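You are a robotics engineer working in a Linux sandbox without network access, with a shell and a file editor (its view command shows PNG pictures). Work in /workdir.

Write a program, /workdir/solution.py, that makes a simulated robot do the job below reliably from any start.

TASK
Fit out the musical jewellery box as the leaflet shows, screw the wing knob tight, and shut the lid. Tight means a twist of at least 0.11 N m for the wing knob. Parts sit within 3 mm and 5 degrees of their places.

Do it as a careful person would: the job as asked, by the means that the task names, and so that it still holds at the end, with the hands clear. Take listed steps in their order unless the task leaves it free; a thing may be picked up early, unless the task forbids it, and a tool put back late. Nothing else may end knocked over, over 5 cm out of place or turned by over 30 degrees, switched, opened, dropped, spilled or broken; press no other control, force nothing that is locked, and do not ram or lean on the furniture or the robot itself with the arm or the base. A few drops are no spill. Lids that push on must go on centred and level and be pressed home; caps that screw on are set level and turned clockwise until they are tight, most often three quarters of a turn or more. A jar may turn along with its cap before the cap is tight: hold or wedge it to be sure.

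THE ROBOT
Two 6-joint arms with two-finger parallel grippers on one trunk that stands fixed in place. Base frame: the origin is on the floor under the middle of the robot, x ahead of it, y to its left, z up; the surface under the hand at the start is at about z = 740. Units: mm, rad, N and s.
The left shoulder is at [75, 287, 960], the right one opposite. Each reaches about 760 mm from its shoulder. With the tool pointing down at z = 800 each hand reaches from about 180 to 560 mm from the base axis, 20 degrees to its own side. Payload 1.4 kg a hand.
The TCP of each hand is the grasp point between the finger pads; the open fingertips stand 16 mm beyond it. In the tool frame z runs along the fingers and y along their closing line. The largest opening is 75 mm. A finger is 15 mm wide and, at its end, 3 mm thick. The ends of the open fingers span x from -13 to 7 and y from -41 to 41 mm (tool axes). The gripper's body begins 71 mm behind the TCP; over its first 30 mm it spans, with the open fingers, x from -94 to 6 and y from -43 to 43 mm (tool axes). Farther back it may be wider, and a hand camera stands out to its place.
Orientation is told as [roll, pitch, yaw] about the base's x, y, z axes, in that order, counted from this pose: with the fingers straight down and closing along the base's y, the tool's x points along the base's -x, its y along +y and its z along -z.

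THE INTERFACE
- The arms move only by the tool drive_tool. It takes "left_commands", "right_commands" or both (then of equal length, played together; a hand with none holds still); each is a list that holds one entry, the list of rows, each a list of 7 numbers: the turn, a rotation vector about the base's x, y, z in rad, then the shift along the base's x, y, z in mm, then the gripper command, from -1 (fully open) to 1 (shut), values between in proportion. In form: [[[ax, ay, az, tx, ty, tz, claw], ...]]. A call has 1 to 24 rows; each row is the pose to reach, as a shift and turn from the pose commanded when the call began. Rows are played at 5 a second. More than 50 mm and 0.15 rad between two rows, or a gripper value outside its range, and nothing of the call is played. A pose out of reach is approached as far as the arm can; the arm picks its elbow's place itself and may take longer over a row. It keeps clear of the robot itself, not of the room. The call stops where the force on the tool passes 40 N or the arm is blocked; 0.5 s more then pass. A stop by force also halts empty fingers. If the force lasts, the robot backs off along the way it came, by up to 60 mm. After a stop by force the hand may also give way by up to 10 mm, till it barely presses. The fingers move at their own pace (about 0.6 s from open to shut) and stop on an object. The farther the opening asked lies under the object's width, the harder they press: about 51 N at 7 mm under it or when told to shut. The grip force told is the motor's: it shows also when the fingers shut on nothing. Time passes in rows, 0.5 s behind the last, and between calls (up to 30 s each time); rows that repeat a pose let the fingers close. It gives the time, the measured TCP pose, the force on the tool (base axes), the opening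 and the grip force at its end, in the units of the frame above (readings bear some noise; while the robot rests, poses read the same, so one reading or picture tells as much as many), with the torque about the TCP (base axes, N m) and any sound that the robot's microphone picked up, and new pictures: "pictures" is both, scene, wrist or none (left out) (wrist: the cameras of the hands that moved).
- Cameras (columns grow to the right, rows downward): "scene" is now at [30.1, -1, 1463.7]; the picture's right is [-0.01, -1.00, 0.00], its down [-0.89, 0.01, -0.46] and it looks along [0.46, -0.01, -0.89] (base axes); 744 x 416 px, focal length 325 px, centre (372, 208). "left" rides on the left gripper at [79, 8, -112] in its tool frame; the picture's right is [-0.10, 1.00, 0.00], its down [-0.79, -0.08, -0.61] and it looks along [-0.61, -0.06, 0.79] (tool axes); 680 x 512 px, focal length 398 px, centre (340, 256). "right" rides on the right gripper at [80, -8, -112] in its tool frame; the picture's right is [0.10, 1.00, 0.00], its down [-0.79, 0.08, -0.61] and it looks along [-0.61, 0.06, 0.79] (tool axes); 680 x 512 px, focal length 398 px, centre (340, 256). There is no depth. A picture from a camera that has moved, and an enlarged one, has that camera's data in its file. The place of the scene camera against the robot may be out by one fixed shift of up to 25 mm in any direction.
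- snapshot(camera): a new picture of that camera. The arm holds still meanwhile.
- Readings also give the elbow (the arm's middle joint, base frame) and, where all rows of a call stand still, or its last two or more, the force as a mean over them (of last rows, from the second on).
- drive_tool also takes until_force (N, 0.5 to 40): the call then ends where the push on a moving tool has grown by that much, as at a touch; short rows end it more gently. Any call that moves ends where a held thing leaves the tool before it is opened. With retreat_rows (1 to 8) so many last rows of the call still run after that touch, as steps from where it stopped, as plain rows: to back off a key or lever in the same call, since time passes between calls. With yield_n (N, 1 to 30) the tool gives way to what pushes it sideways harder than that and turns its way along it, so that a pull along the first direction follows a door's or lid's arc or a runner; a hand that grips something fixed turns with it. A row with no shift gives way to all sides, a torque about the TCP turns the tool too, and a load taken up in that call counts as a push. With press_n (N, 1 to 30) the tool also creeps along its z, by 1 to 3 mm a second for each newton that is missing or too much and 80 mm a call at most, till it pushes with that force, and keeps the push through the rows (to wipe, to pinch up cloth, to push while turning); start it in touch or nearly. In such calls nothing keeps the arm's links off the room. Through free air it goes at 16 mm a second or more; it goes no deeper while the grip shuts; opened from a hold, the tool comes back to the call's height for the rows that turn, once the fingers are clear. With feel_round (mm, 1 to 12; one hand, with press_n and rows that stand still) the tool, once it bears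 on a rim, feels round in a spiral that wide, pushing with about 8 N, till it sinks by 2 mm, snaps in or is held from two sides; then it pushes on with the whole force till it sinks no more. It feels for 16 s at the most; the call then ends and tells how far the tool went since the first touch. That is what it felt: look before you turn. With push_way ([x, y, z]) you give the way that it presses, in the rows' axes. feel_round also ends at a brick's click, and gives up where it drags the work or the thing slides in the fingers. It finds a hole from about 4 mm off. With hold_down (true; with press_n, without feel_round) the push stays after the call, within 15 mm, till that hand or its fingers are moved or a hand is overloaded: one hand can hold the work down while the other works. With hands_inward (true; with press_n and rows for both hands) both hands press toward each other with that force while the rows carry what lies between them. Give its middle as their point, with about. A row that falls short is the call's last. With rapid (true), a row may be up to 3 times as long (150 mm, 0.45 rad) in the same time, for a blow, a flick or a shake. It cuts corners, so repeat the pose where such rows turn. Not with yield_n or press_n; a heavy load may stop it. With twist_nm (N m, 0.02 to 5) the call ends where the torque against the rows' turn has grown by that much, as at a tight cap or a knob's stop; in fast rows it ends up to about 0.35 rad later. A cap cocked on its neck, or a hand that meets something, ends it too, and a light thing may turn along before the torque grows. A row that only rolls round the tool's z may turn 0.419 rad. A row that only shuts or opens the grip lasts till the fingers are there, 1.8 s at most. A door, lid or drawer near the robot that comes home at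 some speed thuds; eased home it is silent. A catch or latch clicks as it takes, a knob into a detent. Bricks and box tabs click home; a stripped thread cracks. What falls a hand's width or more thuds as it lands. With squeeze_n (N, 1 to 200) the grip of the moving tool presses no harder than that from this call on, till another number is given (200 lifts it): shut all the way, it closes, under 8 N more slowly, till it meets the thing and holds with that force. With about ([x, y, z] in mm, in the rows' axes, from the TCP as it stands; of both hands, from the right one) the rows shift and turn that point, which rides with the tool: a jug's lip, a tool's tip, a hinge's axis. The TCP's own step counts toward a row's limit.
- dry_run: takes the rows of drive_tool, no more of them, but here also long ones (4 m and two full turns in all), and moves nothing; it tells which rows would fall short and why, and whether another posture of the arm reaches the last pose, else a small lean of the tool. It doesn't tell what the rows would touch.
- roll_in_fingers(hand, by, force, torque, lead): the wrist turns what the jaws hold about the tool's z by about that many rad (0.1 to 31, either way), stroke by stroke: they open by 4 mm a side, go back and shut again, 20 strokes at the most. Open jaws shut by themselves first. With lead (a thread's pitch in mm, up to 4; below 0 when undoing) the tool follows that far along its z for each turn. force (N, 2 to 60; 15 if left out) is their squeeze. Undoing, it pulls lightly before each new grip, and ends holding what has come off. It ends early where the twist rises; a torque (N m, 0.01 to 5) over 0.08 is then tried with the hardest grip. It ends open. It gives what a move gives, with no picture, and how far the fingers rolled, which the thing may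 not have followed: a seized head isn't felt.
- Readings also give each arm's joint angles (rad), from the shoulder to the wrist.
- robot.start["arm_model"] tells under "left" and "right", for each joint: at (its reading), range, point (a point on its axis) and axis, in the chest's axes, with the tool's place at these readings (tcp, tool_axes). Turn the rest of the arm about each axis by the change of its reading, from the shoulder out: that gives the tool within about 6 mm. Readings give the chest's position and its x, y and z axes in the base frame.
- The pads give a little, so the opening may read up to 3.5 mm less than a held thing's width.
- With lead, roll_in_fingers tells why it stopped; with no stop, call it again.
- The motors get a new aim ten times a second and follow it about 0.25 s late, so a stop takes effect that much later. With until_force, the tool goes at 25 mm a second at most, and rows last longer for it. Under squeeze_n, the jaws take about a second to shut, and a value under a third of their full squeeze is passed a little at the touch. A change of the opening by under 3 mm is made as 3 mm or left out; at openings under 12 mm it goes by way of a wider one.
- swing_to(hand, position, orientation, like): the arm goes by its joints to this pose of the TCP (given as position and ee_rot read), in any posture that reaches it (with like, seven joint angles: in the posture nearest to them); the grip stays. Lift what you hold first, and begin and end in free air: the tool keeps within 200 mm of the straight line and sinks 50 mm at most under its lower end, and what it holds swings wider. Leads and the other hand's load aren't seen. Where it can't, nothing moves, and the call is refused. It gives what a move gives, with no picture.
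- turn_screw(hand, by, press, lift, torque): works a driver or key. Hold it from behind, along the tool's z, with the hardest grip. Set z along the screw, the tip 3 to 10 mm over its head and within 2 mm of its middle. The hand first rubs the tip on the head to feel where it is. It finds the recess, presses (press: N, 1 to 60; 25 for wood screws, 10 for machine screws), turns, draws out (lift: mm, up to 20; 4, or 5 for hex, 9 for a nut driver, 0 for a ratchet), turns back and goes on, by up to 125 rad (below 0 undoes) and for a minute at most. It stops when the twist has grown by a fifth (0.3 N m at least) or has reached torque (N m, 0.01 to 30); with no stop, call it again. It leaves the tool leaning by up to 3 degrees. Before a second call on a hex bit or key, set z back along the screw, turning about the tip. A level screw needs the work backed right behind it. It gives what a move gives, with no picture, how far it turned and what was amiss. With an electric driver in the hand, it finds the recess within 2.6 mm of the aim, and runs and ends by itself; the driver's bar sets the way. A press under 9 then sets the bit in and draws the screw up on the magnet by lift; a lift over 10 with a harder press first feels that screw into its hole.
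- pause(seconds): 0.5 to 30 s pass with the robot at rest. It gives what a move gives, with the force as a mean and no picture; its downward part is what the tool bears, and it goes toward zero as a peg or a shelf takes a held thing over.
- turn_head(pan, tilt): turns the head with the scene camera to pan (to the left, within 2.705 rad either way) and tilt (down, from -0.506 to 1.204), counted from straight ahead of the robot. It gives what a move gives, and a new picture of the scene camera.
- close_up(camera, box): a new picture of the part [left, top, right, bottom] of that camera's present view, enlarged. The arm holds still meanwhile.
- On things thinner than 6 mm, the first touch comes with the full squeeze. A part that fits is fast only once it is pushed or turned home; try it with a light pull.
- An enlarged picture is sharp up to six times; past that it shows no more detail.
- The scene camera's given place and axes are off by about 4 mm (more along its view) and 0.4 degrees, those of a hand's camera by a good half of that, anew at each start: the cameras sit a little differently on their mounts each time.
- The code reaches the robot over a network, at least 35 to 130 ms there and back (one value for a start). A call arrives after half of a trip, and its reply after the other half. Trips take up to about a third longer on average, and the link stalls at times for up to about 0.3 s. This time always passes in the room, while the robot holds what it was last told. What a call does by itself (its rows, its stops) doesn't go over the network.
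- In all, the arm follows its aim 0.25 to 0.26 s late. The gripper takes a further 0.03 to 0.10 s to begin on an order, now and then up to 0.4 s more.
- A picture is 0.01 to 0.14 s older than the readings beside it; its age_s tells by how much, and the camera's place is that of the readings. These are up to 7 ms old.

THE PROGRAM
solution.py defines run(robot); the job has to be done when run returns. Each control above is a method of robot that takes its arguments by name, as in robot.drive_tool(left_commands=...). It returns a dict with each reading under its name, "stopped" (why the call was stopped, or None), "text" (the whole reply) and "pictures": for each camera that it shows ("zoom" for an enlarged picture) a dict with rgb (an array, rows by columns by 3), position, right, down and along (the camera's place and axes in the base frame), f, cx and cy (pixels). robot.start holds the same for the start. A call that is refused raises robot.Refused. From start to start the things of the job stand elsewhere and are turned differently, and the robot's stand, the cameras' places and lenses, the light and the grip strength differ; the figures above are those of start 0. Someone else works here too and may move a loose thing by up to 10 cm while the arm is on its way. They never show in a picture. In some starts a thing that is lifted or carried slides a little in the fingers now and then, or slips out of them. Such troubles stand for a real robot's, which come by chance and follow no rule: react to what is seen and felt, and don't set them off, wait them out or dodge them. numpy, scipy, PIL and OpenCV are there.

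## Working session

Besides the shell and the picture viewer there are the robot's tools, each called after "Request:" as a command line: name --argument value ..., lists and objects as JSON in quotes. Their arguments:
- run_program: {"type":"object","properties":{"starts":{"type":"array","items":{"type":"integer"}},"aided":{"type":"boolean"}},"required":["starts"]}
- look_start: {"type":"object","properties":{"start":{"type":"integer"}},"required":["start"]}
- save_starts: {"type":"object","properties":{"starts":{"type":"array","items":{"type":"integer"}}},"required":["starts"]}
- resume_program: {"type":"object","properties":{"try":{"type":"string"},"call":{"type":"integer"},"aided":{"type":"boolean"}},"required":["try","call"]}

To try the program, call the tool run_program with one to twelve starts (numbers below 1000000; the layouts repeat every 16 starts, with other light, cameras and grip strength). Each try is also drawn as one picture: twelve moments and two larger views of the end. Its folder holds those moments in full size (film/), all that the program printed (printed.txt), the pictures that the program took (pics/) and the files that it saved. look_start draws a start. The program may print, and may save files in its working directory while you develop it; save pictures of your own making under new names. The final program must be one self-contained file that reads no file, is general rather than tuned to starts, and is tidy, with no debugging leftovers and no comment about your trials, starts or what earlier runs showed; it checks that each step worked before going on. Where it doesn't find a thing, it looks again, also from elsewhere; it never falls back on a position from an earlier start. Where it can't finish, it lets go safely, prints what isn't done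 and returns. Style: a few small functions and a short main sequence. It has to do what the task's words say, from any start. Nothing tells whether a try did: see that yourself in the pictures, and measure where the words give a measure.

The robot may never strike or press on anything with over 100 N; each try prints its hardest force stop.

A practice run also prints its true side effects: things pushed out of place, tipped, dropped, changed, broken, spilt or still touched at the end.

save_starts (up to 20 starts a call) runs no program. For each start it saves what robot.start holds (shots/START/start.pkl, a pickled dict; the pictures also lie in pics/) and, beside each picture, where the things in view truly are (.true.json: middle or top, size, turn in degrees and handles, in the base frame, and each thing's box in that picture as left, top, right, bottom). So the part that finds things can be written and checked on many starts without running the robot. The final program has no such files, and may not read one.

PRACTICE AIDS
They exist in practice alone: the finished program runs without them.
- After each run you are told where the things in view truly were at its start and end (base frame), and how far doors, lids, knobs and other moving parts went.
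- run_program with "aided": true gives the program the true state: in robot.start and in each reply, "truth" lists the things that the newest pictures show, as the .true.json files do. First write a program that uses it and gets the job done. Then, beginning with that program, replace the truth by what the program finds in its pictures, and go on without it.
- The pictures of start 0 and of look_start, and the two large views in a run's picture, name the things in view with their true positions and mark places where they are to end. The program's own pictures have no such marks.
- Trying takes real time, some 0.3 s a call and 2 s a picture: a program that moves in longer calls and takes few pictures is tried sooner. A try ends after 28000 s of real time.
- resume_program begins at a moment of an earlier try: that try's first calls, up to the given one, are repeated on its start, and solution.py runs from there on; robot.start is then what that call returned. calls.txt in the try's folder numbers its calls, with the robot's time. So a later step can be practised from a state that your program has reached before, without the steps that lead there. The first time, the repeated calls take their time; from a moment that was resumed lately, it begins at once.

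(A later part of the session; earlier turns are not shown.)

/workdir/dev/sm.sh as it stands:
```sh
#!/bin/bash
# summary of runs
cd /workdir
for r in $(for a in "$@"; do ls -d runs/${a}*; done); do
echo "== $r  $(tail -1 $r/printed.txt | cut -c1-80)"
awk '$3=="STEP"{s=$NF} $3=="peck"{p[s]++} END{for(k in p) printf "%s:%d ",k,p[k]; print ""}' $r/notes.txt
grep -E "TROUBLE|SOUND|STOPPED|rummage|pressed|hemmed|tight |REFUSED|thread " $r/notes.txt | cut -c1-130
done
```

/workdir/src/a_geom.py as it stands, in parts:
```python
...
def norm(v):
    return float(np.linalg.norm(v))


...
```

Request:
run_program --starts '[146,150,151,156,158,159,144,145,147,148,152,154]'

```text
start 146: the program ran to its end; ended at 1715 s after 1047 calls; force stops 0; side effects: none; picture: runs/056_start146/film.png
truly, at the start (base frame, mm): jewellery box middle [425.0, -41.0, 757.0], turned -88.0 degrees; long divider middle [414.0, 207.0, 761.0], turned 13.0 degrees; short divider middle [424.0, 164.0, 761.0], turned 13.0 degrees; short divider middle [435.0, 120.0, 761.0], turned 13.0 degrees; music movement middle [305.0, -213.0, 757.0], turned 91.0 degrees; movement cover middle [362.0, 321.0, 756.0], turned 17.0 degrees; ring roll middle [429.0, -362.0, 757.0], turned 102.0 degrees; ring roll middle [295.0, -87.0, 757.0], turned 134.0 degrees; ring roll middle [552.0, -398.0, 757.0], turned -102.0 degrees; watch pillow middle [551.0, -228.0, 757.0], turned -64.0 degrees; watch pillow middle [244.0, -414.0, 757.0], turned -33.0 degrees; earring pad middle [388.0, -273.0, 755.0], turned -169.0 degrees; divider rack middle [424.0, 164.0, 748.0], turned -77.0 degrees; parts rest middle [386.0, 328.0, 747.0], turned 17.0 degrees; jewellery box glass lid middle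 [560.0, -36.0, 753.0], turned to 180.0 degrees (shut 0.0, open 180.0); leaflet middle [734.0, -55.0, 873.0], turned -90.0 degrees
truly, at the end (base frame, mm): jewellery box middle [418.0, -44.0, 757.0], turned -88.0 degrees; long divider middle [418.0, -44.0, 759.0], turned -88.0 degrees; short divider middle [417.0, -10.0, 759.0], turned 2.0 degrees; short divider middle [419.0, -80.0, 759.0], turned 2.0 degrees; movement cover middle [448.0, -43.0, 771.0], turned -88.0 degrees; ring roll middle [386.0, 2.0, 762.0], turned -88.0 degrees; ring roll middle [385.0, 46.0, 762.0], turned 92.0 degrees; ring roll middle [386.0, 24.0, 762.0], turned -88.0 degrees; watch pillow middle [448.0, 25.0, 763.0], turned -88.0 degrees; watch pillow middle [448.0, -113.0, 763.0], turned -89.0 degrees; earring pad middle [389.0, -116.0, 761.0], turned -88.0 degrees; wing knob middle [456.0, -43.0, 787.0], turned 74.0 degrees; card drawer middle [338.0, 504.0, 755.0], turned -87.0 degrees; card drawer middle [338.0, 615.0, 755.0], turned -94.0 degrees; parts rest middle [386.0, 328.0, 747.0], turned 17.0 degrees; brooch pad middle [470.0, 505.0, 751.0], turned -87.0 degrees
truly, parts that move: jewellery box glass lid turns from 0 (shut) to 180 (open) degrees: 180 at the start, -0 to 180 on the way, -0 at the end
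the fingers missed the short divider
the fingers missed the wing knob
the fingers missed the wing knob
left: []

start 150: the program ran to its end; ended at 1765 s after 1127 calls; force stops 0; side effects: none; picture: runs/056_start150/film.png
truly, at the start (base frame, mm): jewellery box middle [507.0, -33.0, 757.0], turned -174.0 degrees; long divider middle [353.0, 208.0, 761.0], turned -13.0 degrees; short divider middle [342.0, 164.0, 761.0], turned -13.0 degrees; short divider middle [332.0, 120.0, 761.0], turned -13.0 degrees; music movement middle [305.0, -313.0, 757.0], turned 11.0 degrees; movement cover middle [510.0, 317.0, 756.0], turned 24.0 degrees; ring roll middle [285.0, -143.0, 757.0], turned -17.0 degrees; ring roll middle [386.0, -300.0, 757.0], turned 93.0 degrees; ring roll middle [331.0, -140.0, 757.0], turned -2.0 degrees; watch pillow middle [492.0, -400.0, 757.0], turned 156.0 degrees; watch pillow middle [588.0, -303.0, 757.0], turned 175.0 degrees; earring pad middle [392.0, -381.0, 755.0], turned 10.0 degrees; wing knob middle [427.0, 368.0, 746.0], turned -83.0 degrees; divider rack middle [342.0, 164.0, 748.0], turned -103.0 degrees; jewellery box glass lid middle [520.0, -167.0, 753.0], turned to 180.0 degrees (shut 0.0, open 180.0); parts rest middle [533.0, 327.0, 747.0], turned 24.0 degrees
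truly, at the end (base frame, mm): jewellery box middle [504.0, -29.0, 757.0], turned -174.0 degrees; long divider middle [503.0, -28.0, 759.0], turned 6.0 degrees; short divider middle [539.0, -24.0, 759.0], turned -84.0 degrees; short divider middle [468.0, -32.0, 759.0], turned 96.0 degrees; music movement middle [507.0, -58.0, 763.0], turned -176.0 degrees; movement cover middle [508.0, -58.0, 771.0], turned -173.0 degrees; ring roll middle [570.0, 8.0, 762.0], turned 5.0 degrees; ring roll middle [549.0, 7.0, 762.0], turned -175.0 degrees; ring roll middle [591.0, 11.0, 762.0], turned 5.0 degrees; watch pillow middle [438.0, -63.0, 763.0], turned 6.0 degrees; watch pillow middle [576.0, -51.0, 763.0], turned -175.0 degrees; earring pad middle [431.0, -5.0, 761.0], turned 5.0 degrees; wing knob middle [508.0, -66.0, 787.0], turned 2.0 degrees; card drawer middle [388.0, 504.0, 755.0], turned -87.0 degrees; card drawer middle [388.0, 615.0, 755.0], turned -94.0 degrees; brooch pad middle [520.0, 505.0, 751.0], turned -87.0 degrees
truly, parts that move: jewellery box glass lid turns from 0 (shut) to 180 (open) degrees: 180 at the start, -0 to 180 on the way, -0 at the end
the ring roll has slipped out
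left: []

start 151: the program ran to its end; ended at 1486 s after 970 calls; force stops 0; side effects: none; picture: runs/056_start151/film.png
truly, at the start (base frame, mm): jewellery box middle [430.0, -10.0, 757.0], turned -86.0 degrees; long divider middle [468.0, 270.0, 761.0], turned 0.0 degrees; short divider middle [468.0, 225.0, 761.0], turned 0.0 degrees; short divider middle [468.0, 180.0, 761.0], turned 0.0 degrees; movement cover middle [383.0, 375.0, 756.0], turned -7.0 degrees; ring roll middle [296.0, -321.0, 757.0], turned -96.0 degrees; ring roll middle [391.0, -344.0, 757.0], turned 70.0 degrees; ring roll middle [339.0, -407.0, 757.0], turned 95.0 degrees; watch pillow middle [446.0, -223.0, 757.0], turned 60.0 degrees; watch pillow middle [557.0, -182.0, 757.0], turned 126.0 degrees; earring pad middle [543.0, -386.0, 755.0], turned 3.0 degrees; wing knob middle [565.0, 194.0, 746.0], turned -104.0 degrees; divider rack middle [468.0, 225.0, 748.0], turned -90.0 degrees; jewellery box glass lid middle [564.0, -1.0, 753.0], turned to 180.0 degrees (shut 0.0, open 180.0); parts rest middle [408.0, 372.0, 747.0], turned -7.0 degrees
truly, at the end (base frame, mm): jewellery box middle [424.0, -10.0, 757.0], turned -84.0 degrees; long divider middle [424.0, -10.0, 759.0], turned -84.0 degrees; short divider middle [421.0, 24.0, 759.0], turned 6.0 degrees; short divider middle [428.0, -45.0, 759.0], turned 6.0 degrees; movement cover middle [453.0, -7.0, 771.0], turned -83.0 degrees; ring roll middle [386.0, 76.0, 762.0], turned -84.0 degrees; ring roll middle [389.0, 35.0, 762.0], turned 96.0 degrees; ring roll middle [388.0, 55.0, 762.0], turned -84.0 degrees; watch pillow middle [444.0, 61.0, 763.0], turned 96.0 degrees; watch pillow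 middle [460.0, -78.0, 763.0], turned 96.0 degrees; earring pad middle [400.0, -83.0, 761.0], turned -84.0 degrees; wing knob middle [461.0, -6.0, 787.0], turned -66.0 degrees; card drawer middle [388.0, 554.0, 755.0], turned -87.0 degrees; card drawer middle [388.0, 665.0, 755.0], turned -94.0 degrees; parts rest middle [408.0, 372.0, 747.0], turned -7.0 degrees; brooch pad middle [520.0, 555.0, 751.0], turned -87.0 degrees
truly, parts that move: jewellery box glass lid turns from 0 (shut) to 180 (open) degrees: 180 at the start, -0 to 180 on the way, -0 at the end
the fingers missed the wing knob
left: []

start 156: the program ran to its end; ended at 1441 s after 949 calls; force stops 0; side effects: none; picture: runs/056_start156/film.png
truly, at the start (base frame, mm): jewellery box middle [467.0, -139.0, 757.0], turned -92.0 degrees; long divider middle [463.0, 117.0, 761.0], turned 14.0 degrees; short divider middle [474.0, 73.0, 761.0], turned 14.0 degrees; short divider middle [485.0, 29.0, 761.0], turned 14.0 degrees; music movement middle [321.0, -269.0, 757.0], turned -96.0 degrees; movement cover middle [389.0, 207.0, 756.0], turned 16.0 degrees; ring roll middle [498.0, -335.0, 757.0], turned -169.0 degrees; ring roll middle [450.0, -343.0, 757.0], turned 164.0 degrees; ring roll middle [486.0, -561.0, 757.0], turned -78.0 degrees; watch pillow middle [593.0, -336.0, 757.0], turned -16.0 degrees; watch pillow middle [308.0, -406.0, 757.0], turned -128.0 degrees; earring pad middle [513.0, -429.0, 755.0], turned -147.0 degrees; wing knob middle [564.0, 293.0, 746.0], turned 170.0 degrees; card drawer middle [388.0, 404.0, 755.0], turned -87.0 degrees; card drawer middle [388.0, 515.0, 755.0], turned -94.0 degrees; brooch pad middle [520.0, 405.0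, 751.0], turned -87.0 degrees
truly, at the end (base frame, mm): jewellery box middle [456.0, -140.0, 757.0], turned -89.0 degrees; long divider middle [455.0, -140.0, 759.0], turned 91.0 degrees; short divider middle [455.0, -105.0, 759.0], turned 1.0 degrees; short divider middle [456.0, -175.0, 759.0], turned 1.0 degrees; movement cover middle [486.0, -139.0, 771.0], turned -90.0 degrees; ring roll middle [423.0, -50.0, 762.0], turned -89.0 degrees; ring roll middle [425.0, -93.0, 762.0], turned -89.0 degrees; ring roll middle [425.0, -72.0, 762.0], turned 91.0 degrees; watch pillow middle [482.0, -71.0, 763.0], turned 91.0 degrees; watch pillow middle [484.0, -209.0, 763.0], turned -89.0 degrees; earring pad middle [427.0, -210.0, 761.0], turned -89.0 degrees; wing knob middle [493.0, -139.0, 787.0], turned 96.0 degrees; card drawer middle [388.0, 515.0, 755.0], turned -94.0 degrees; card drawer middle [388.0, 404.0, 755.0], turned -87.0 degrees; ring pad middle [520.0, 515.0, 751.0], turned -93.0 degrees; drawer chest case middle [493.0, 685.0, 785.0], turned -90.0 degrees
truly, parts that move: jewellery box glass lid turns from 0 (shut) to 180 (open) degrees: 180 at the start, -0 to 180 on the way, -0 at the end
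left: []

start 158: the program ran to its end; ended at 1539 s after 998 calls; force stops 0; side effects: none; picture: runs/056_start158/film.png
truly, at the start (base frame, mm): jewellery box middle [459.0, -91.0, 757.0], turned -80.0 degrees; long divider middle [428.0, 180.0, 761.0], turned 7.0 degrees; short divider middle [434.0, 135.0, 761.0], turned 7.0 degrees; short divider middle [439.0, 91.0, 761.0], turned 7.0 degrees; music movement middle [312.0, -295.0, 757.0], turned 110.0 degrees; movement cover middle [441.0, 261.0, 756.0], turned 8.0 degrees; ring roll middle [316.0, -33.0, 757.0], turned 114.0 degrees; ring roll middle [613.0, -287.0, 757.0], turned -134.0 degrees; ring roll middle [495.0, -375.0, 757.0], turned -121.0 degrees; watch pillow middle [395.0, -451.0, 757.0], turned -98.0 degrees; watch pillow middle [416.0, -359.0, 757.0], turned -14.0 degrees; earring pad middle [680.0, -381.0, 755.0], turned 6.0 degrees; wing knob middle [292.0, 269.0, 746.0], turned -67.0 degrees; divider rack middle [434.0, 135.0, 748.0], turned -83.0 degrees; parts rest middle [466.0, 265.0, 747.0], turned 8.0 degrees; jewellery box glass lid middle [592.0, -68.0, 753.0], turned to 180.0 degrees (shut 0.0, open 180.0)
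truly, at the end (base frame, mm): jewellery box middle [450.0, -92.0, 757.0], turned -78.0 degrees; long divider middle [450.0, -92.0, 759.0], turned -77.0 degrees; short divider middle [443.0, -59.0, 759.0], turned 13.0 degrees; short divider middle [458.0, -127.0, 759.0], turned 13.0 degrees; movement cover middle [478.0, -85.0, 771.0], turned -78.0 degrees; ring roll middle [401.0, -11.0, 762.0], turned 102.0 degrees; ring roll middle [410.0, -52.0, 762.0], turned -78.0 degrees; ring roll middle [406.0, -31.0, 762.0], turned -78.0 degrees; watch pillow middle [493.0, -155.0, 763.0], turned -78.0 degrees; watch pillow middle [462.0, -19.0, 763.0], turned -77.0 degrees; earring pad middle [436.0, -168.0, 761.0], turned 102.0 degrees; wing knob middle [487.0, -84.0, 787.0], turned -22.0 degrees; card drawer middle [388.0, 565.0, 755.0], turned -94.0 degrees; card drawer middle [388.0, 454.0, 755.0], turned -87.0 degrees; ring pad middle [520.0, 565.0, 751.0], turned -93.0 degrees; brooch pad middle [520.0, 455.0, 751.0], turned -87.0 degrees
truly, parts that move: jewellery box glass lid turns from 0 (shut) to 180 (open) degrees: 180 at the start, -0 to 180 on the way, -0 at the end
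left: []

start 159: the program ran to its end; ended at 1574 s after 1010 calls; force stops 0; side effects: none; picture: runs/056_start159/film.png
truly, at the start (base frame, mm): jewellery box middle [514.0, -84.0, 757.0], turned -91.0 degrees; long divider middle [472.0, 171.0, 761.0], turned 13.0 degrees; short divider middle [482.0, 127.0, 761.0], turned 13.0 degrees; short divider middle [491.0, 83.0, 761.0], turned 13.0 degrees; music movement middle [542.0, -379.0, 757.0], turned 46.0 degrees; movement cover middle [498.0, 258.0, 756.0], turned -2.0 degrees; ring roll middle [626.0, -324.0, 757.0], turned -92.0 degrees; ring roll middle [409.0, -130.0, 757.0], turned 176.0 degrees; ring roll middle [599.0, -267.0, 757.0], turned 114.0 degrees; watch pillow middle [305.0, -240.0, 757.0], turned -136.0 degrees; watch pillow middle [708.0, -369.0, 757.0], turned 14.0 degrees; earring pad middle [498.0, -466.0, 755.0], turned -176.0 degrees; wing knob middle [459.0, 352.0, 746.0], turned -170.0 degrees; divider rack middle [482.0, 127.0, 748.0], turned -77.0 degrees; parts rest middle [523.0, 258.0, 747.0], turned -2.0 degrees; card drawer middle [438.0, 454.0, 755.0], turned -87.0 degrees
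truly, at the end (base frame, mm): jewellery box middle [495.0, -97.0, 757.0], turned -92.0 degrees; long divider middle [494.0, -96.0, 759.0], turned 88.0 degrees; short divider middle [496.0, -62.0, 759.0], turned -3.0 degrees; short divider middle [493.0, -131.0, 759.0], turned -3.0 degrees; movement cover middle [525.0, -99.0, 771.0], turned -93.0 degrees; ring roll middle [468.0, -25.0, 762.0], turned 87.0 degrees; ring roll middle [469.0, -4.0, 762.0], turned -92.0 degrees; ring roll middle [467.0, -46.0, 762.0], turned -93.0 degrees; watch pillow middle [526.0, -29.0, 763.0], turned 87.0 degrees; watch pillow middle [521.0, -167.0, 763.0], turned -92.0 degrees; earring pad middle [461.0, -164.0, 761.0], turned -93.0 degrees; wing knob middle [532.0, -98.0, 787.0], turned -77.0 degrees; card drawer middle [438.0, 454.0, 755.0], turned -87.0 degrees; card drawer middle [438.0, 565.0, 755.0], turned -94.0 degrees
truly, parts that move: jewellery box glass lid turns from 0 (shut) to 180 (open) degrees: 180 at the start, -0 to 180 on the way, -0 at the end
the right hand does not reach there
left: []

start 144: the program ran to its end; ended at 1604 s after 968 calls; force stops 0; side effects: none; picture: runs/056_start144/film.png
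truly, at the start (base frame, mm): jewellery box middle [440.0, -55.0, 757.0], turned -90.0 degrees; long divider middle [332.0, 202.0, 761.0], turned 15.0 degrees; short divider middle [344.0, 158.0, 761.0], turned 15.0 degrees; short divider middle [355.0, 115.0, 761.0], turned 15.0 degrees; music movement middle [434.0, -292.0, 757.0], turned 152.0 degrees; movement cover middle [355.0, 349.0, 756.0], turned -22.0 degrees; ring roll middle [604.0, -331.0, 757.0], turned -26.0 degrees; ring roll middle [295.0, -402.0, 757.0], turned -42.0 degrees; ring roll middle [615.0, -398.0, 757.0], turned -105.0 degrees; watch pillow middle [287.0, -101.0, 757.0], turned -46.0 degrees; watch pillow middle [425.0, -212.0, 757.0], turned 14.0 degrees; earring pad middle [579.0, -244.0, 755.0], turned -44.0 degrees; divider rack middle [344.0, 158.0, 748.0], turned -75.0 degrees; parts rest middle [378.0, 339.0, 747.0], turned -22.0 degrees; jewellery box glass lid middle [575.0, -55.0, 753.0], turned to 180.0 degrees (shut 0.0, open 180.0); card drawer middle [388.0, 504.0, 755.0], turned -87.0 degrees
truly, at the end (base frame, mm): jewellery box middle [418.0, -57.0, 757.0], turned -92.0 degrees; long divider middle [418.0, -56.0, 759.0], turned -93.0 degrees; short divider middle [420.0, -21.0, 759.0], turned -3.0 degrees; short divider middle [417.0, -91.0, 759.0], turned -3.0 degrees; movement cover middle [448.0, -58.0, 771.0], turned -93.0 degrees; ring roll middle [393.0, 36.0, 762.0], turned 88.0 degrees; ring roll middle [391.0, -7.0, 762.0], turned 87.0 degrees; ring roll middle [392.0, 14.0, 762.0], turned -93.0 degrees; watch pillow middle [448.0, 13.0, 763.0], turned 87.0 degrees; watch pillow middle [444.0, -127.0, 763.0], turned 87.0 degrees; earring pad middle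 [385.0, -125.0, 761.0], turned -93.0 degrees; wing knob middle [456.0, -58.0, 787.0], turned 55.0 degrees; card drawer middle [388.0, 504.0, 755.0], turned -87.0 degrees; card drawer middle [388.0, 615.0, 755.0], turned -94.0 degrees; parts rest middle [378.0, 339.0, 747.0], turned -22.0 degrees; brooch pad middle [520.0, 505.0, 751.0], turned -87.0 degrees
truly, parts that move: jewellery box glass lid turns from 0 (shut) to 180 (open) degrees: 180 at the start, -0 to 180 on the way, -0 at the end
left: []

start 145: the program ran to its end; ended at 1470 s after 959 calls; force stops 0; side effects: none; picture: runs/056_start145/film.png
truly, at the start (base frame, mm): jewellery box middle [396.0, -146.0, 757.0], turned -88.0 degrees; long divider middle [308.0, 95.0, 761.0], turned 4.0 degrees; short divider middle [311.0, 50.0, 761.0], turned 4.0 degrees; short divider middle [314.0, 5.0, 761.0], turned 4.0 degrees; music movement middle [377.0, -442.0, 757.0], turned 125.0 degrees; movement cover middle [295.0, 251.0, 756.0], turned 24.0 degrees; ring roll middle [254.0, -191.0, 757.0], turned -143.0 degrees; ring roll middle [243.0, -56.0, 757.0], turned 59.0 degrees; ring roll middle [198.0, -496.0, 757.0], turned -44.0 degrees; watch pillow middle [405.0, -341.0, 757.0], turned 46.0 degrees; watch pillow middle [251.0, -401.0, 757.0], turned 40.0 degrees; earring pad middle [512.0, -415.0, 755.0], turned -5.0 degrees; wing knob middle [515.0, 143.0, 746.0], turned -45.0 degrees; divider rack middle [311.0, 50.0, 748.0], turned -86.0 degrees; jewellery box glass lid middle [530.0, -141.0, 753.0], turned to 180.0 degrees (shut 0.0, open 180.0); parts rest middle [318.0, 261.0, 747.0], turned 24.0 degrees
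truly, at the end (base frame, mm): jewellery box middle [386.0, -148.0, 757.0], turned -85.0 degrees; long divider middle [385.0, -148.0, 759.0], turned 95.0 degrees; short divider middle [382.0, -113.0, 759.0], turned 5.0 degrees; short divider middle [388.0, -183.0, 759.0], turned 5.0 degrees; music movement middle [415.0, -145.0, 763.0], turned -86.0 degrees; movement cover middle [416.0, -144.0, 771.0], turned -84.0 degrees; ring roll middle [348.0, -60.0, 762.0], turned -85.0 degrees; ring roll middle [352.0, -103.0, 762.0], turned 95.0 degrees; ring roll middle [350.0, -82.0, 762.0], turned 95.0 degrees; watch pillow middle [411.0, -77.0, 763.0], turned 95.0 degrees; watch pillow middle [421.0, -215.0, 763.0], turned 95.0 degrees; earring pad middle [361.0, -220.0, 761.0], turned -85.0 degrees; wing knob middle [423.0, -145.0, 787.0], turned -91.0 degrees; card drawer middle [338.0, 565.0, 755.0], turned -94.0 degrees; card drawer middle [338.0, 454.0, 755.0], turned -87.0 degrees; ring pad middle [470.0, 565.0, 751.0], turned -93.0 degrees
truly, parts that move: jewellery box glass lid turns from 0 (shut) to 180 (open) degrees: 180 at the start, -0 to 180 on the way, -0 at the end
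left: []

start 147: the program ran to its end; ended at 1745 s after 1089 calls; force stops 0; side effects: none; picture: runs/056_start147/film.png
truly, at the start (base frame, mm): jewellery box middle [352.0, -190.0, 757.0], turned -87.0 degrees; long divider middle [472.0, 79.0, 761.0], turned 3.0 degrees; short divider middle [475.0, 34.0, 761.0], turned 3.0 degrees; short divider middle [477.0, -11.0, 761.0], turned 3.0 degrees; music movement middle [436.0, -489.0, 757.0], turned 10.0 degrees; movement cover middle [418.0, 152.0, 756.0], turned 1.0 degrees; ring roll middle [622.0, -441.0, 757.0], turned 99.0 degrees; ring roll middle [313.0, -488.0, 757.0], turned -127.0 degrees; ring roll middle [581.0, -538.0, 757.0], turned -83.0 degrees; watch pillow middle [525.0, -370.0, 757.0], turned -136.0 degrees; watch pillow middle [312.0, -383.0, 757.0], turned -133.0 degrees; earring pad middle [379.0, -578.0, 755.0], turned 140.0 degrees; wing knob middle [323.0, 96.0, 746.0], turned -159.0 degrees; divider rack middle [475.0, 34.0, 748.0], turned -87.0 degrees; parts rest middle [443.0, 152.0, 747.0], turned 1.0 degrees; jewellery box glass lid middle [487.0, -183.0, 753.0], turned to 180.0 degrees (shut 0.0, open 180.0)
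truly, at the end (base frame, mm): jewellery box middle [349.0, -190.0, 757.0], turned -89.0 degrees; long divider middle [348.0, -190.0, 759.0], turned 91.0 degrees; short divider middle [348.0, -155.0, 759.0], turned 1.0 degrees; short divider middle [349.0, -225.0, 759.0], turned 1.0 degrees; music movement middle [378.0, -190.0, 763.0], turned -88.0 degrees; movement cover middle [378.0, -190.0, 771.0], turned -88.0 degrees; ring roll middle [318.0, -142.0, 762.0], turned -89.0 degrees; ring roll middle [316.0, -99.0, 762.0], turned -89.0 degrees; ring roll middle [317.0, -121.0, 762.0], turned -89.0 degrees; watch pillow middle [377.0, -259.0, 763.0], turned -89.0 degrees; watch pillow middle [377.0, -120.0, 763.0], turned -89.0 degrees; earring pad middle [320.0, -260.0, 761.0], turned 91.0 degrees; wing knob middle [386.0, -190.0, 787.0], turned 52.0 degrees; card drawer middle [338.0, 466.0, 755.0], turned -94.0 degrees; card drawer middle [338.0, 355.0, 755.0], turned -87.0 degrees; drawer chest case middle [442.0, 635.0, 785.0], turned -90.0 degrees
truly, parts that move: jewellery box glass lid turns from 0 (shut) to 180 (open) degrees: 180 at the start, -0 to 180 on the way, -0 at the end
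the ring roll has slipped
the ring roll has slipped
left: []

start 148: the program ran to its end; ended at 2745 s after 1039 calls; force stops 0; side effects: none; picture: runs/056_start148/film.png
truly, at the start (base frame, mm): jewellery box middle [521.0, 61.0, 757.0], turned -85.0 degrees; long divider middle [572.0, 331.0, 761.0], turned -4.0 degrees; short divider middle [569.0, 286.0, 761.0], turned -4.0 degrees; short divider middle [566.0, 241.0, 761.0], turned -4.0 degrees; music movement middle [503.0, -305.0, 757.0], turned -170.0 degrees; movement cover middle [533.0, 409.0, 756.0], turned -4.0 degrees; ring roll middle [384.0, -4.0, 757.0], turned -43.0 degrees; ring roll middle [482.0, -109.0, 757.0], turned 151.0 degrees; ring roll middle [373.0, -330.0, 757.0], turned -134.0 degrees; watch pillow middle [581.0, -210.0, 757.0], turned -168.0 degrees; watch pillow middle [571.0, -132.0, 757.0], turned -10.0 degrees; earring pad middle [779.0, -351.0, 755.0], turned -32.0 degrees; wing knob middle [339.0, 199.0, 746.0], turned -142.0 degrees; divider rack middle [569.0, 286.0, 748.0], turned -94.0 degrees; parts rest middle [558.0, 407.0, 747.0], turned -4.0 degrees
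truly, at the end (base frame, mm): jewellery box middle [515.0, 57.0, 757.0], turned -82.0 degrees; long divider middle [515.0, 57.0, 759.0], turned -82.0 degrees; short divider middle [510.0, 92.0, 759.0], turned 8.0 degrees; short divider middle [520.0, 22.0, 759.0], turned 8.0 degrees; movement cover middle [546.0, 59.0, 771.0], turned -82.0 degrees; ring roll middle [384.0, -4.0, 757.0], turned -43.0 degrees; ring roll middle [482.0, -109.0, 757.0], turned 151.0 degrees; ring roll middle [373.0, -330.0, 757.0], turned -134.0 degrees; watch pillow middle [581.0, -210.0, 757.0], turned -168.0 degrees; watch pillow middle [571.0, -132.0, 757.0], turned -10.0 degrees; earring pad middle [779.0, -351.0, 755.0], turned -32.0 degrees; wing knob middle [553.0, 61.0, 791.0], turned 83.0 degrees; card drawer middle [488.0, 604.0, 755.0], turned -87.0 degrees; card drawer middle [488.0, 715.0, 755.0], turned -94.0 degrees
truly, parts that move: jewellery box glass lid turns from 0 (shut) to 180 (open) degrees: 180 at the start, 180 to 180 on the way, 180 at the end
the wing knob has slipped out
the wing knob is not where it was
the wing knob is not where it was
the wing knob is not where it was
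the wing knob is not where it was
the wing knob is not where it was
left: ['screw on the wing knob', 'fit the ring roll', 'fit the ring roll', 'fit the ring roll', 'fit the earring pad', 'fit the pillow', 'fit the pillow', 'shut the lid', 'put the box back']

start 152: the program ran to its end; ended at 2629 s after 1465 calls; force stops 0; side effects: none; picture: runs/056_start152/film.png
truly, at the start (base frame, mm): jewellery box middle [273.0, -66.0, 757.0], turned -70.0 degrees; long divider middle [348.0, 232.0, 761.0], turned -7.0 degrees; short divider middle [343.0, 187.0, 761.0], turned -7.0 degrees; short divider middle [337.0, 142.0, 761.0], turned -7.0 degrees; music movement middle [205.0, -253.0, 757.0], turned 28.0 degrees; movement cover middle [289.0, 324.0, 756.0], turned 6.0 degrees; ring roll middle [498.0, 77.0, 757.0], turned -176.0 degrees; ring roll middle [431.0, -335.0, 757.0], turned -79.0 degrees; ring roll middle [345.0, -269.0, 757.0], turned -59.0 degrees; watch pillow middle [450.0, -223.0, 757.0], turned -45.0 degrees; watch pillow middle [516.0, -389.0, 757.0], turned 9.0 degrees; earring pad middle [198.0, -435.0, 755.0], turned -61.0 degrees; wing knob middle [197.0, 132.0, 746.0], turned 12.0 degrees; jewellery box glass lid middle [399.0, -21.0, 753.0], turned to 180.0 degrees (shut 0.0, open 180.0); divider rack middle [343.0, 187.0, 748.0], turned -97.0 degrees; leaflet middle [647.0, -113.0, 873.0], turned -89.0 degrees
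truly, at the end (base frame, mm): jewellery box middle [271.0, -65.0, 757.0], turned -71.0 degrees; long divider middle [271.0, -66.0, 759.0], turned -71.0 degrees; short divider middle [260.0, -33.0, 759.0], turned 19.0 degrees; short divider middle [283.0, -98.0, 759.0], turned -161.0 degrees; music movement middle [299.0, -56.0, 763.0], turned -72.0 degrees; movement cover middle [300.0, -57.0, 771.0], turned -70.0 degrees; ring roll middle [226.0, -30.0, 762.0], turned -71.0 degrees; ring roll middle [219.0, -10.0, 762.0], turned -71.0 degrees; ring roll middle [212.0, 10.0, 762.0], turned -70.0 degrees; watch pillow middle [274.0, 10.0, 763.0], turned 109.0 degrees; watch pillow middle [322.0, -122.0, 763.0], turned -71.0 degrees; earring pad middle [264.0, -141.0, 761.0], turned -71.0 degrees; wing knob middle [306.0, -53.0, 787.0], turned 21.0 degrees; card drawer middle [288.0, 504.0, 755.0], turned -87.0 degrees; card drawer middle [288.0, 615.0, 755.0], turned -94.0 degrees; brooch pad middle [420.0, 505.0, 751.0], turned -87.0 degrees
truly, parts that move: jewellery box glass lid turns from 0 (shut) to 180 (open) degrees: 180 at the start, -0 to 180 on the way, -0 at the end
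the movement has slipped out
the ring roll does not go in
the ring roll is not where it was
no ring roll is to be seen
the ring roll has slipped
the ring roll has slipped out
the earring pad is not where it was
left: []

start 154: the program ran to its end; ended at 1822 s after 1138 calls; force stops 0; side effects: none; picture: runs/056_start154/film.png
truly, at the start (base frame, mm): jewellery box middle [316.0, -39.0, 757.0], turned -101.0 degrees; long divider middle [285.0, 227.0, 761.0], turned -1.0 degrees; short divider middle [284.0, 182.0, 761.0], turned -1.0 degrees; short divider middle [284.0, 137.0, 761.0], turned -1.0 degrees; music movement middle [226.0, -424.0, 757.0], turned 99.0 degrees; movement cover middle [409.0, 320.0, 756.0], turned 7.0 degrees; ring roll middle [609.0, -361.0, 757.0], turned 96.0 degrees; ring roll middle [320.0, -242.0, 757.0], turned -105.0 degrees; ring roll middle [298.0, -312.0, 757.0], turned 92.0 degrees; watch pillow middle [455.0, -255.0, 757.0], turned -102.0 degrees; watch pillow middle [474.0, -364.0, 757.0], turned -90.0 degrees; earring pad middle [320.0, -434.0, 755.0], turned -94.0 degrees; wing knob middle [229.0, 392.0, 746.0], turned 61.0 degrees; divider rack middle [284.0, 182.0, 748.0], turned -91.0 degrees; jewellery box glass lid middle [448.0, -65.0, 753.0], turned to 180.0 degrees (shut 0.0, open 180.0); parts rest middle [434.0, 323.0, 747.0], turned 7.0 degrees
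truly, at the end (base frame, mm): jewellery box middle [310.0, -36.0, 757.0], turned -102.0 degrees; long divider middle [310.0, -36.0, 759.0], turned -102.0 degrees; short divider middle [318.0, -2.0, 759.0], turned -11.0 degrees; short divider middle [303.0, -71.0, 759.0], turned -12.0 degrees; music movement middle [339.0, -42.0, 763.0], turned -102.0 degrees; movement cover middle [340.0, -41.0, 771.0], turned -102.0 degrees; ring roll middle [295.0, 37.0, 762.0], turned 78.0 degrees; ring roll middle [291.0, 17.0, 762.0], turned -102.0 degrees; ring roll middle [300.0, 59.0, 762.0], turned -102.0 degrees; watch pillow middle [355.0, 26.0, 763.0], turned -102.0 degrees; watch pillow middle [325.0, -110.0, 763.0], turned -102.0 degrees; earring pad middle [266.0, -99.0, 761.0], turned 77.0 degrees; wing knob middle [347.0, -43.0, 787.0], turned 99.0 degrees; card drawer middle [288.0, 504.0, 755.0], turned -87.0 degrees; card drawer middle [288.0, 615.0, 755.0], turned -94.0 degrees; brooch pad middle [420.0, 505.0, 751.0], turned -87.0 degrees
truly, parts that move: jewellery box glass lid turns from 0 (shut) to 180 (open) degrees: 180 at the start, -0 to 180 on the way, -0 at the end
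the fingers do not get down to the wing knob
the fingers do not get down to the wing knob
the ring roll is not where it was
left: []
```

```bash
cd /workdir; cat > dev/chk.py <<'E'
"""rows: name box(x,y,yaw) then x,y pairs; prints the distance of each part from its nearest seat"""
import sys,numpy as np
S=np.array([(0,0),(35,0),(-35,0),(0,29.5),(0,37.5),(-91.1,-29.7),(-69.8,-29.7),(-48.5,-29.7),(69.8,-29.7),(69.8,29.7),(-69.8,29.7)])
for l in sys.stdin:
    w=l.split(); v=np.array(w[1:],float); a=np.radians(v[2]); R=np.array([[np.cos(a),np.sin(a)],[-np.sin(a),np.cos(a)]])
    p=(v[3:].reshape(-1,2)-v[:2])@R.T; d=np.linalg.norm(p[:,None]-S,axis=2).min(1); print(w[0],d.round(1),'max',d.max().round(1))
E
python3 dev/chk.py <<'E'
146 418 -44 -88 417 -10 419 -80 448 -43 386 2 385 46 386 24 448 25 448 -113 389 -116 456 -43
150 504 -29 -174 539 -24 468 -32 508 -58 570 8 549 7 591 11 438 -63 576 -51 431 -5 508 -66
151 424 -10 -84 421 24 428 -45 453 -7 386 76 389 35 388 55 444 61 460 -78 400 -83 461 -6
156 456 -140 -89 455 -105 456 -175 486 -139 423 -50 425 -93 425 -72 482 -71 484 -209 427 -210 493 -139
158 450 -92 -78 443 -59 458 -127 478 -85 401 -11 410 -52 406 -31 493 -155 462 -19 436 -168 487 -84
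159 495 -97 -92 496 -62 493 -131 525 -99 468 -25 469 -4 467 -46 526 -29 521 -167 461 -164 532 -98
144 418 -57 -92 420 -21 417 -91 448 -58 393 36 391 -7 392 14 448 13 444 -127 385 -125 456 -58
145 386 -148 -85 382 -113 388 -183 416 -144 348 -60 352 -103 350 -82 411 -77 421 -215 361 -220 423 -145
147 349 -190 -89 348 -155 349 -225 378 -190 318 -142 316 -99 317 -121 377 -259 377 -120 320 -260 386 -190
152 271 -65 -71 260 -33 283 -98 300 -57 226 -30 219 -10 212 10 274 10 322 -122 264 -141 306 -53
154 310 -36 -102 318 -2 303 -71 340 -41 295 37 291 17 300 59 355 26 325 -110 266 -99 347 -43
E
dev/sm.sh 056 | grep -v "thread \|SOUND" | cut -c1-150
```

```text
146 [1.  1.  0.5 1.6 0.1 0.7 3.3 2.1 2.1 0.6] max 3.3
150 [1.4 1.4 1.  0.4 1.4 1.1 2.9 0.6 1.8 0.3] max 2.9
151 [1.  0.4 0.3 1.8 0.4 1.6 2.7 1.9 1.8 0.3] max 2.7
156 [0.4 0.6 0.7 1.8 1.1 1.3 2.8 2.9 0.6 0.6] max 2.9
158 [1.3 1.1 1.2 2.2 1.5 1.2 1.1 2.9 1.6 0.4] max 2.9
159 [0.2 1.3 1.1 1.2 1.  1.5 1.3 1.5 2.6 0.6] max 2.6
144 [1.3 1.  0.5 1.8 1.1 1.3 2.5 1.5 1.1 0.6] max 2.5
145 [1.  1.1 1.6 0.5 0.8 1.  1.9 0.7 1.5 0.4] max 1.9
147 [0.4 0.6 0.7 0.5 1.8 1.1 2.9 0.6 0.6 0.8] max 2.9
152 [1.2 0.6 1.9 1.6 1.8 1.9 2.4 0.7 1.7 0.5] max 2.4
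154 [0.8 0.8 1.6 1.5 0.6 0.3 1.4 0.6 1.  0.9] max 1.6
== runs/056_start144  left: []
roll:4 divider:5 pad:1 movement:2 pillow:2 knob:4 cover:1 
607 948s tight 13 0.24 [np.float64(0.06165010416293829), np.float64(0.001805754263099597), np.float64(0.06769807909979579), np.flo
616 964s tight 8 0.25 [np.float64(0.05647362915711484), np.float64(0.09614352787797763), np.float64(0.06861446519369258), np.float
827 1330s hemmed 58.90 75
== runs/056_start145  left: []
roll:4 divider:3 pad:4 movement:1 pillow:2 knob:5 cover:3 
593 892s tight 13 0.26 [np.float64(0.07208144437329676), np.float64(0.07802231092687875), np.float64(0.026724314151811417), np.flo
602 903s tight 13 0.27 [np.float64(0.0701350903737566), np.float64(0.03049652547516819), np.float64(0.03990669705730504), np.float
815 1215s hemmed 58.50 75
815 1216s STOPPED stopped in row 1 (right hand): the held thing left the tool; the commanded pose is now the measured one
== runs/056_start146  left: []
roll:3 divider:9 pad:2 movement:2 pillow:2 knob:4 cover:1 
79 143s TROUBLE the fingers missed the short divider
385 640s TROUBLE the fingers missed the wing knob
405 682s TROUBLE the fingers missed the wing knob
714 1163s tight 13 0.28 [np.float64(0.017100203085372558), np.float64(0.018740824979671666), np.float64(0.04899740900952067), np.f
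722 1176s tight 10 0.26 [np.float64(0.017100203085372558), np.float64(0.018740824979671666), np.float64(0.04899740900952067), np.f
722 1178s STOPPED stopped in row 1 (right hand): the held thing left the tool; the commanded pose is now the measured one
805 1322s hemmed 49.30 69
== runs/056_start147  left: []
roll:9 divider:3 pad:1 movement:1 pillow:2 knob:4 cover:3 
275 429s pressed [-1.41  0.38  2.82]
629 955s tight 13 0.32 [np.float64(0.0609150534463614), np.float64(0.05195792369145445), np.float64(0.02997090474290827), np.float
638 968s tight 10 0.28 [np.float64(0.05034129386178183), np.float64(0.04121625728797906), np.float64(0.040003416712833605), np.flo
799 1228s TROUBLE the ring roll has slipped
803 1241s TROUBLE the ring roll has slipped
937 1477s hemmed 59.80 75
978 1540s hemmed 70.00 75
1021 1603s hemmed 59.00 75
1021 1604s STOPPED stopped in row 1 (right hand): the held thing left the tool; the commanded pose is now the measured one
== runs/056_start148  left: ['screw on the wing knob', 'fit the ring roll', 'fit the ring roll', 'fit 
divider:5 movement:12 knob:5 cover:1 
560 846s STOPPED stopped in row 17 (left hand): the held thing left the tool; the commanded pose is now the measured one
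561 846s TROUBLE the wing knob has slipped out
574 872s rummage wing knob box 0.21 [42.4 6.0 32.6 -3.1 -2.3 166.5]
607 972s rummage wing knob box 0.16 [44.0 6.2 32.7 1.0 -3.6 157.9]
673 1330s TROUBLE the wing knob is not where it was
687 1362s rummage wing knob box 0.18 [41.8 5.3 32.5 -0.0 0.7 171.4]
720 1466s rummage wing knob box 0.19 [42.0 5.6 32.5 1.0 0.1 168.0]
755 1613s TROUBLE the wing knob is not where it was
770 1647s rummage wing knob box 0.21 [43.6 5.9 32.6 -2.8 -0.5 164.4]
803 1749s rummage wing knob box 0.20 [43.2 5.8 32.5 1.8 -0.8 163.6]
839 1894s TROUBLE the wing knob is not where it was
853 1927s rummage wing knob box 0.18 [42.9 4.1 32.8 0.5 6.2 161.0]
886 2034s rummage wing knob box 0.19 [42.6 5.7 32.5 1.8 0.3 163.5]
921 2186s TROUBLE the wing knob is not where it was
934 2215s rummage wing knob box 0.22 [41.8 5.3 32.5 -1.9 0.7 164.1]
967 2322s rummage wing knob box 0.20 [43.2 6.2 32.7 -3.8 -2.3 165.7]
1035 2734s TROUBLE the wing knob is not where it was
== runs/056_start150  left: []
roll:6 divider:4 pad:4 movement:1 pillow:2 knob:4 cover:3 
615 934s tight 13 0.28 [np.float64(0.04721819694105078), np.float64(0.052168681927134725), np.float64(0.04768779170714751), np.flo
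624 952s tight 5 0.27 [np.float64(0.06385127587584735), np.float64(0.0666975605730329), np.float64(0.09472821409876789), np.float6
703 1078s STOPPED stopped in row 8 (right hand): the held thing left the tool; the commanded pose is now the measured one
704 1078s TROUBLE the ring roll has slipped out
833 1301s hemmed 49.70 69
957 1471s hemmed 49.70 67.80
1002 1532s hemmed 49.70 56
1011 1544s hemmed 49.90 56
== runs/056_start151  left: []
roll:3 divider:5 pad:6 movement:1 pillow:2 knob:5 cover:1 
264 402s TROUBLE the fingers missed the wing knob
581 878s tight 13 0.29 [np.float64(0.053571170327849055), np.float64(0.09014001365727865), np.float64(0.055585708000079365), np.fl
590 894s tight 7 0.31 [np.float64(0.07914760565254281), np.float64(0.058526833868759155), np.float64(0.053934926361875364), np.flo
779 1190s hemmed 58.80 75
788 1203s hemmed 58.10 75
834 1270s hemmed 58.10 75
844 1284s hemmed 59.80 75
961 1470s STOPPED stopped in row 5 (right hand): the held thing left the tool; the commanded pose is now the measured one
== runs/056_start152  left: []
roll:24 divider:5 pad:1 movement:1 pillow:2 knob:6 cover:1 
177 287s STOPPED stopped in row 11 (right hand): the held thing left the tool; the commanded pose is now the measured one
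178 287s TROUBLE the movement has slipped out
678 1091s tight 13 0.27 [np.float64(0.010493692546554993), np.float64(0.031092772576721193), np.float64(0.04988760593150714), np.f
687 1104s tight 11 0.30 [np.float64(0.07890665941170424), np.float64(0.056663248711055283), np.float64(0.08220693632368282), np.fl
793 1290s TROUBLE the ring roll does not go in
879 1416s pressed [ 2.88 -0.15  5.07]
923 1508s rummage ring roll box 0.33 [-54.5 65.8 5.0 1.9 -2.5 -178.1]
988 1662s TROUBLE the ring roll is not where it was
1130 1953s TROUBLE no ring roll is to be seen
1182 2066s STOPPED stopped in row 1 (left hand): the held thing left the tool; the commanded pose is now the measured one
1188 2079s TROUBLE the ring roll has slipped
1204 2114s rummage ring roll box 0.48 [127.9 87.4 10.7 1.4 -105.8 111.2]
1277 2278s TROUBLE the earring pad is not where it was
== runs/056_start154  left: []
roll:4 divider:9 pad:1 movement:2 pillow:2 knob:6 cover:1 
390 590s TROUBLE the fingers do not get down to the wing knob
426 641s TROUBLE the fingers do not get down to the wing knob
762 1166s tight 13 0.23 [np.float64(0.0301591496416826), np.float64(0.1096348712679897), np.float64(0.0801289925024368), np.float6
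771 1180s tight 11 0.27 [np.float64(0.07878549175152873), np.float64(0.00996267699607453), np.float64(0.0503408777926778), np.floa
782 1200s TROUBLE the ring roll is not where it was
886 1376s hemmed 48.80 69
== runs/056_start156  left: []
roll:3 divider:3 pad:1 movement:1 pillow:2 knob:4 cover:3 
618 920s tight 13 0.24 [np.float64(0.06128509888897123), np.float64(0.09177473658511671), np.float64(0.04091591113742086), np.floa
627 933s tight 11 0.32 [np.float64(0.07320261487560356), np.float64(0.05071295591635605), np.float64(0.02918856897241132), np.floa
826 1233s hemmed 49.10 56
835 1245s hemmed 50.00 56
835 1246s STOPPED stopped in row 1 (right hand): the held thing left the tool; the commanded pose is now the measured one
885 1317s hemmed 59.80 75
== runs/056_start158  left: []
roll:3 divider:5 pad:2 movement:2 pillow:2 knob:4 cover:3 
660 1002s tight 13 0.24 [np.float64(0.05699379837155755), np.float64(0.05148813793692116), np.float64(0.0527126212571866), np.floa
668 1019s tight 5 0.28 [np.float64(0.06424596192412743), np.float64(0.020189578675735655), np.float64(0.1135622554715399), np.floa
887 1345s hemmed 50.20 56
888 1348s STOPPED stopped in row 4 (right hand): the held thing left the tool; the commanded pose is now the measured one
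== runs/056_start159  left: []
roll:5 divider:8 pad:1 movement:2 pillow:3 knob:4 cover:3 
569 849s tight 13 0.31 [np.float64(0.06866515701708395), np.float64(0.09782529966296835), np.float64(0.07170874511999006), np.floa
578 863s tight 13 0.22 [np.float64(0.06442980215944814), np.float64(0.047269376773909993), np.float64(0.026084477929283357), np.fl
671 998s TROUBLE the right hand does not reach there
787 1170s hemmed 59.60 75
826 1228s hemmed 47.70 56
835 1242s hemmed 48.20 56
```

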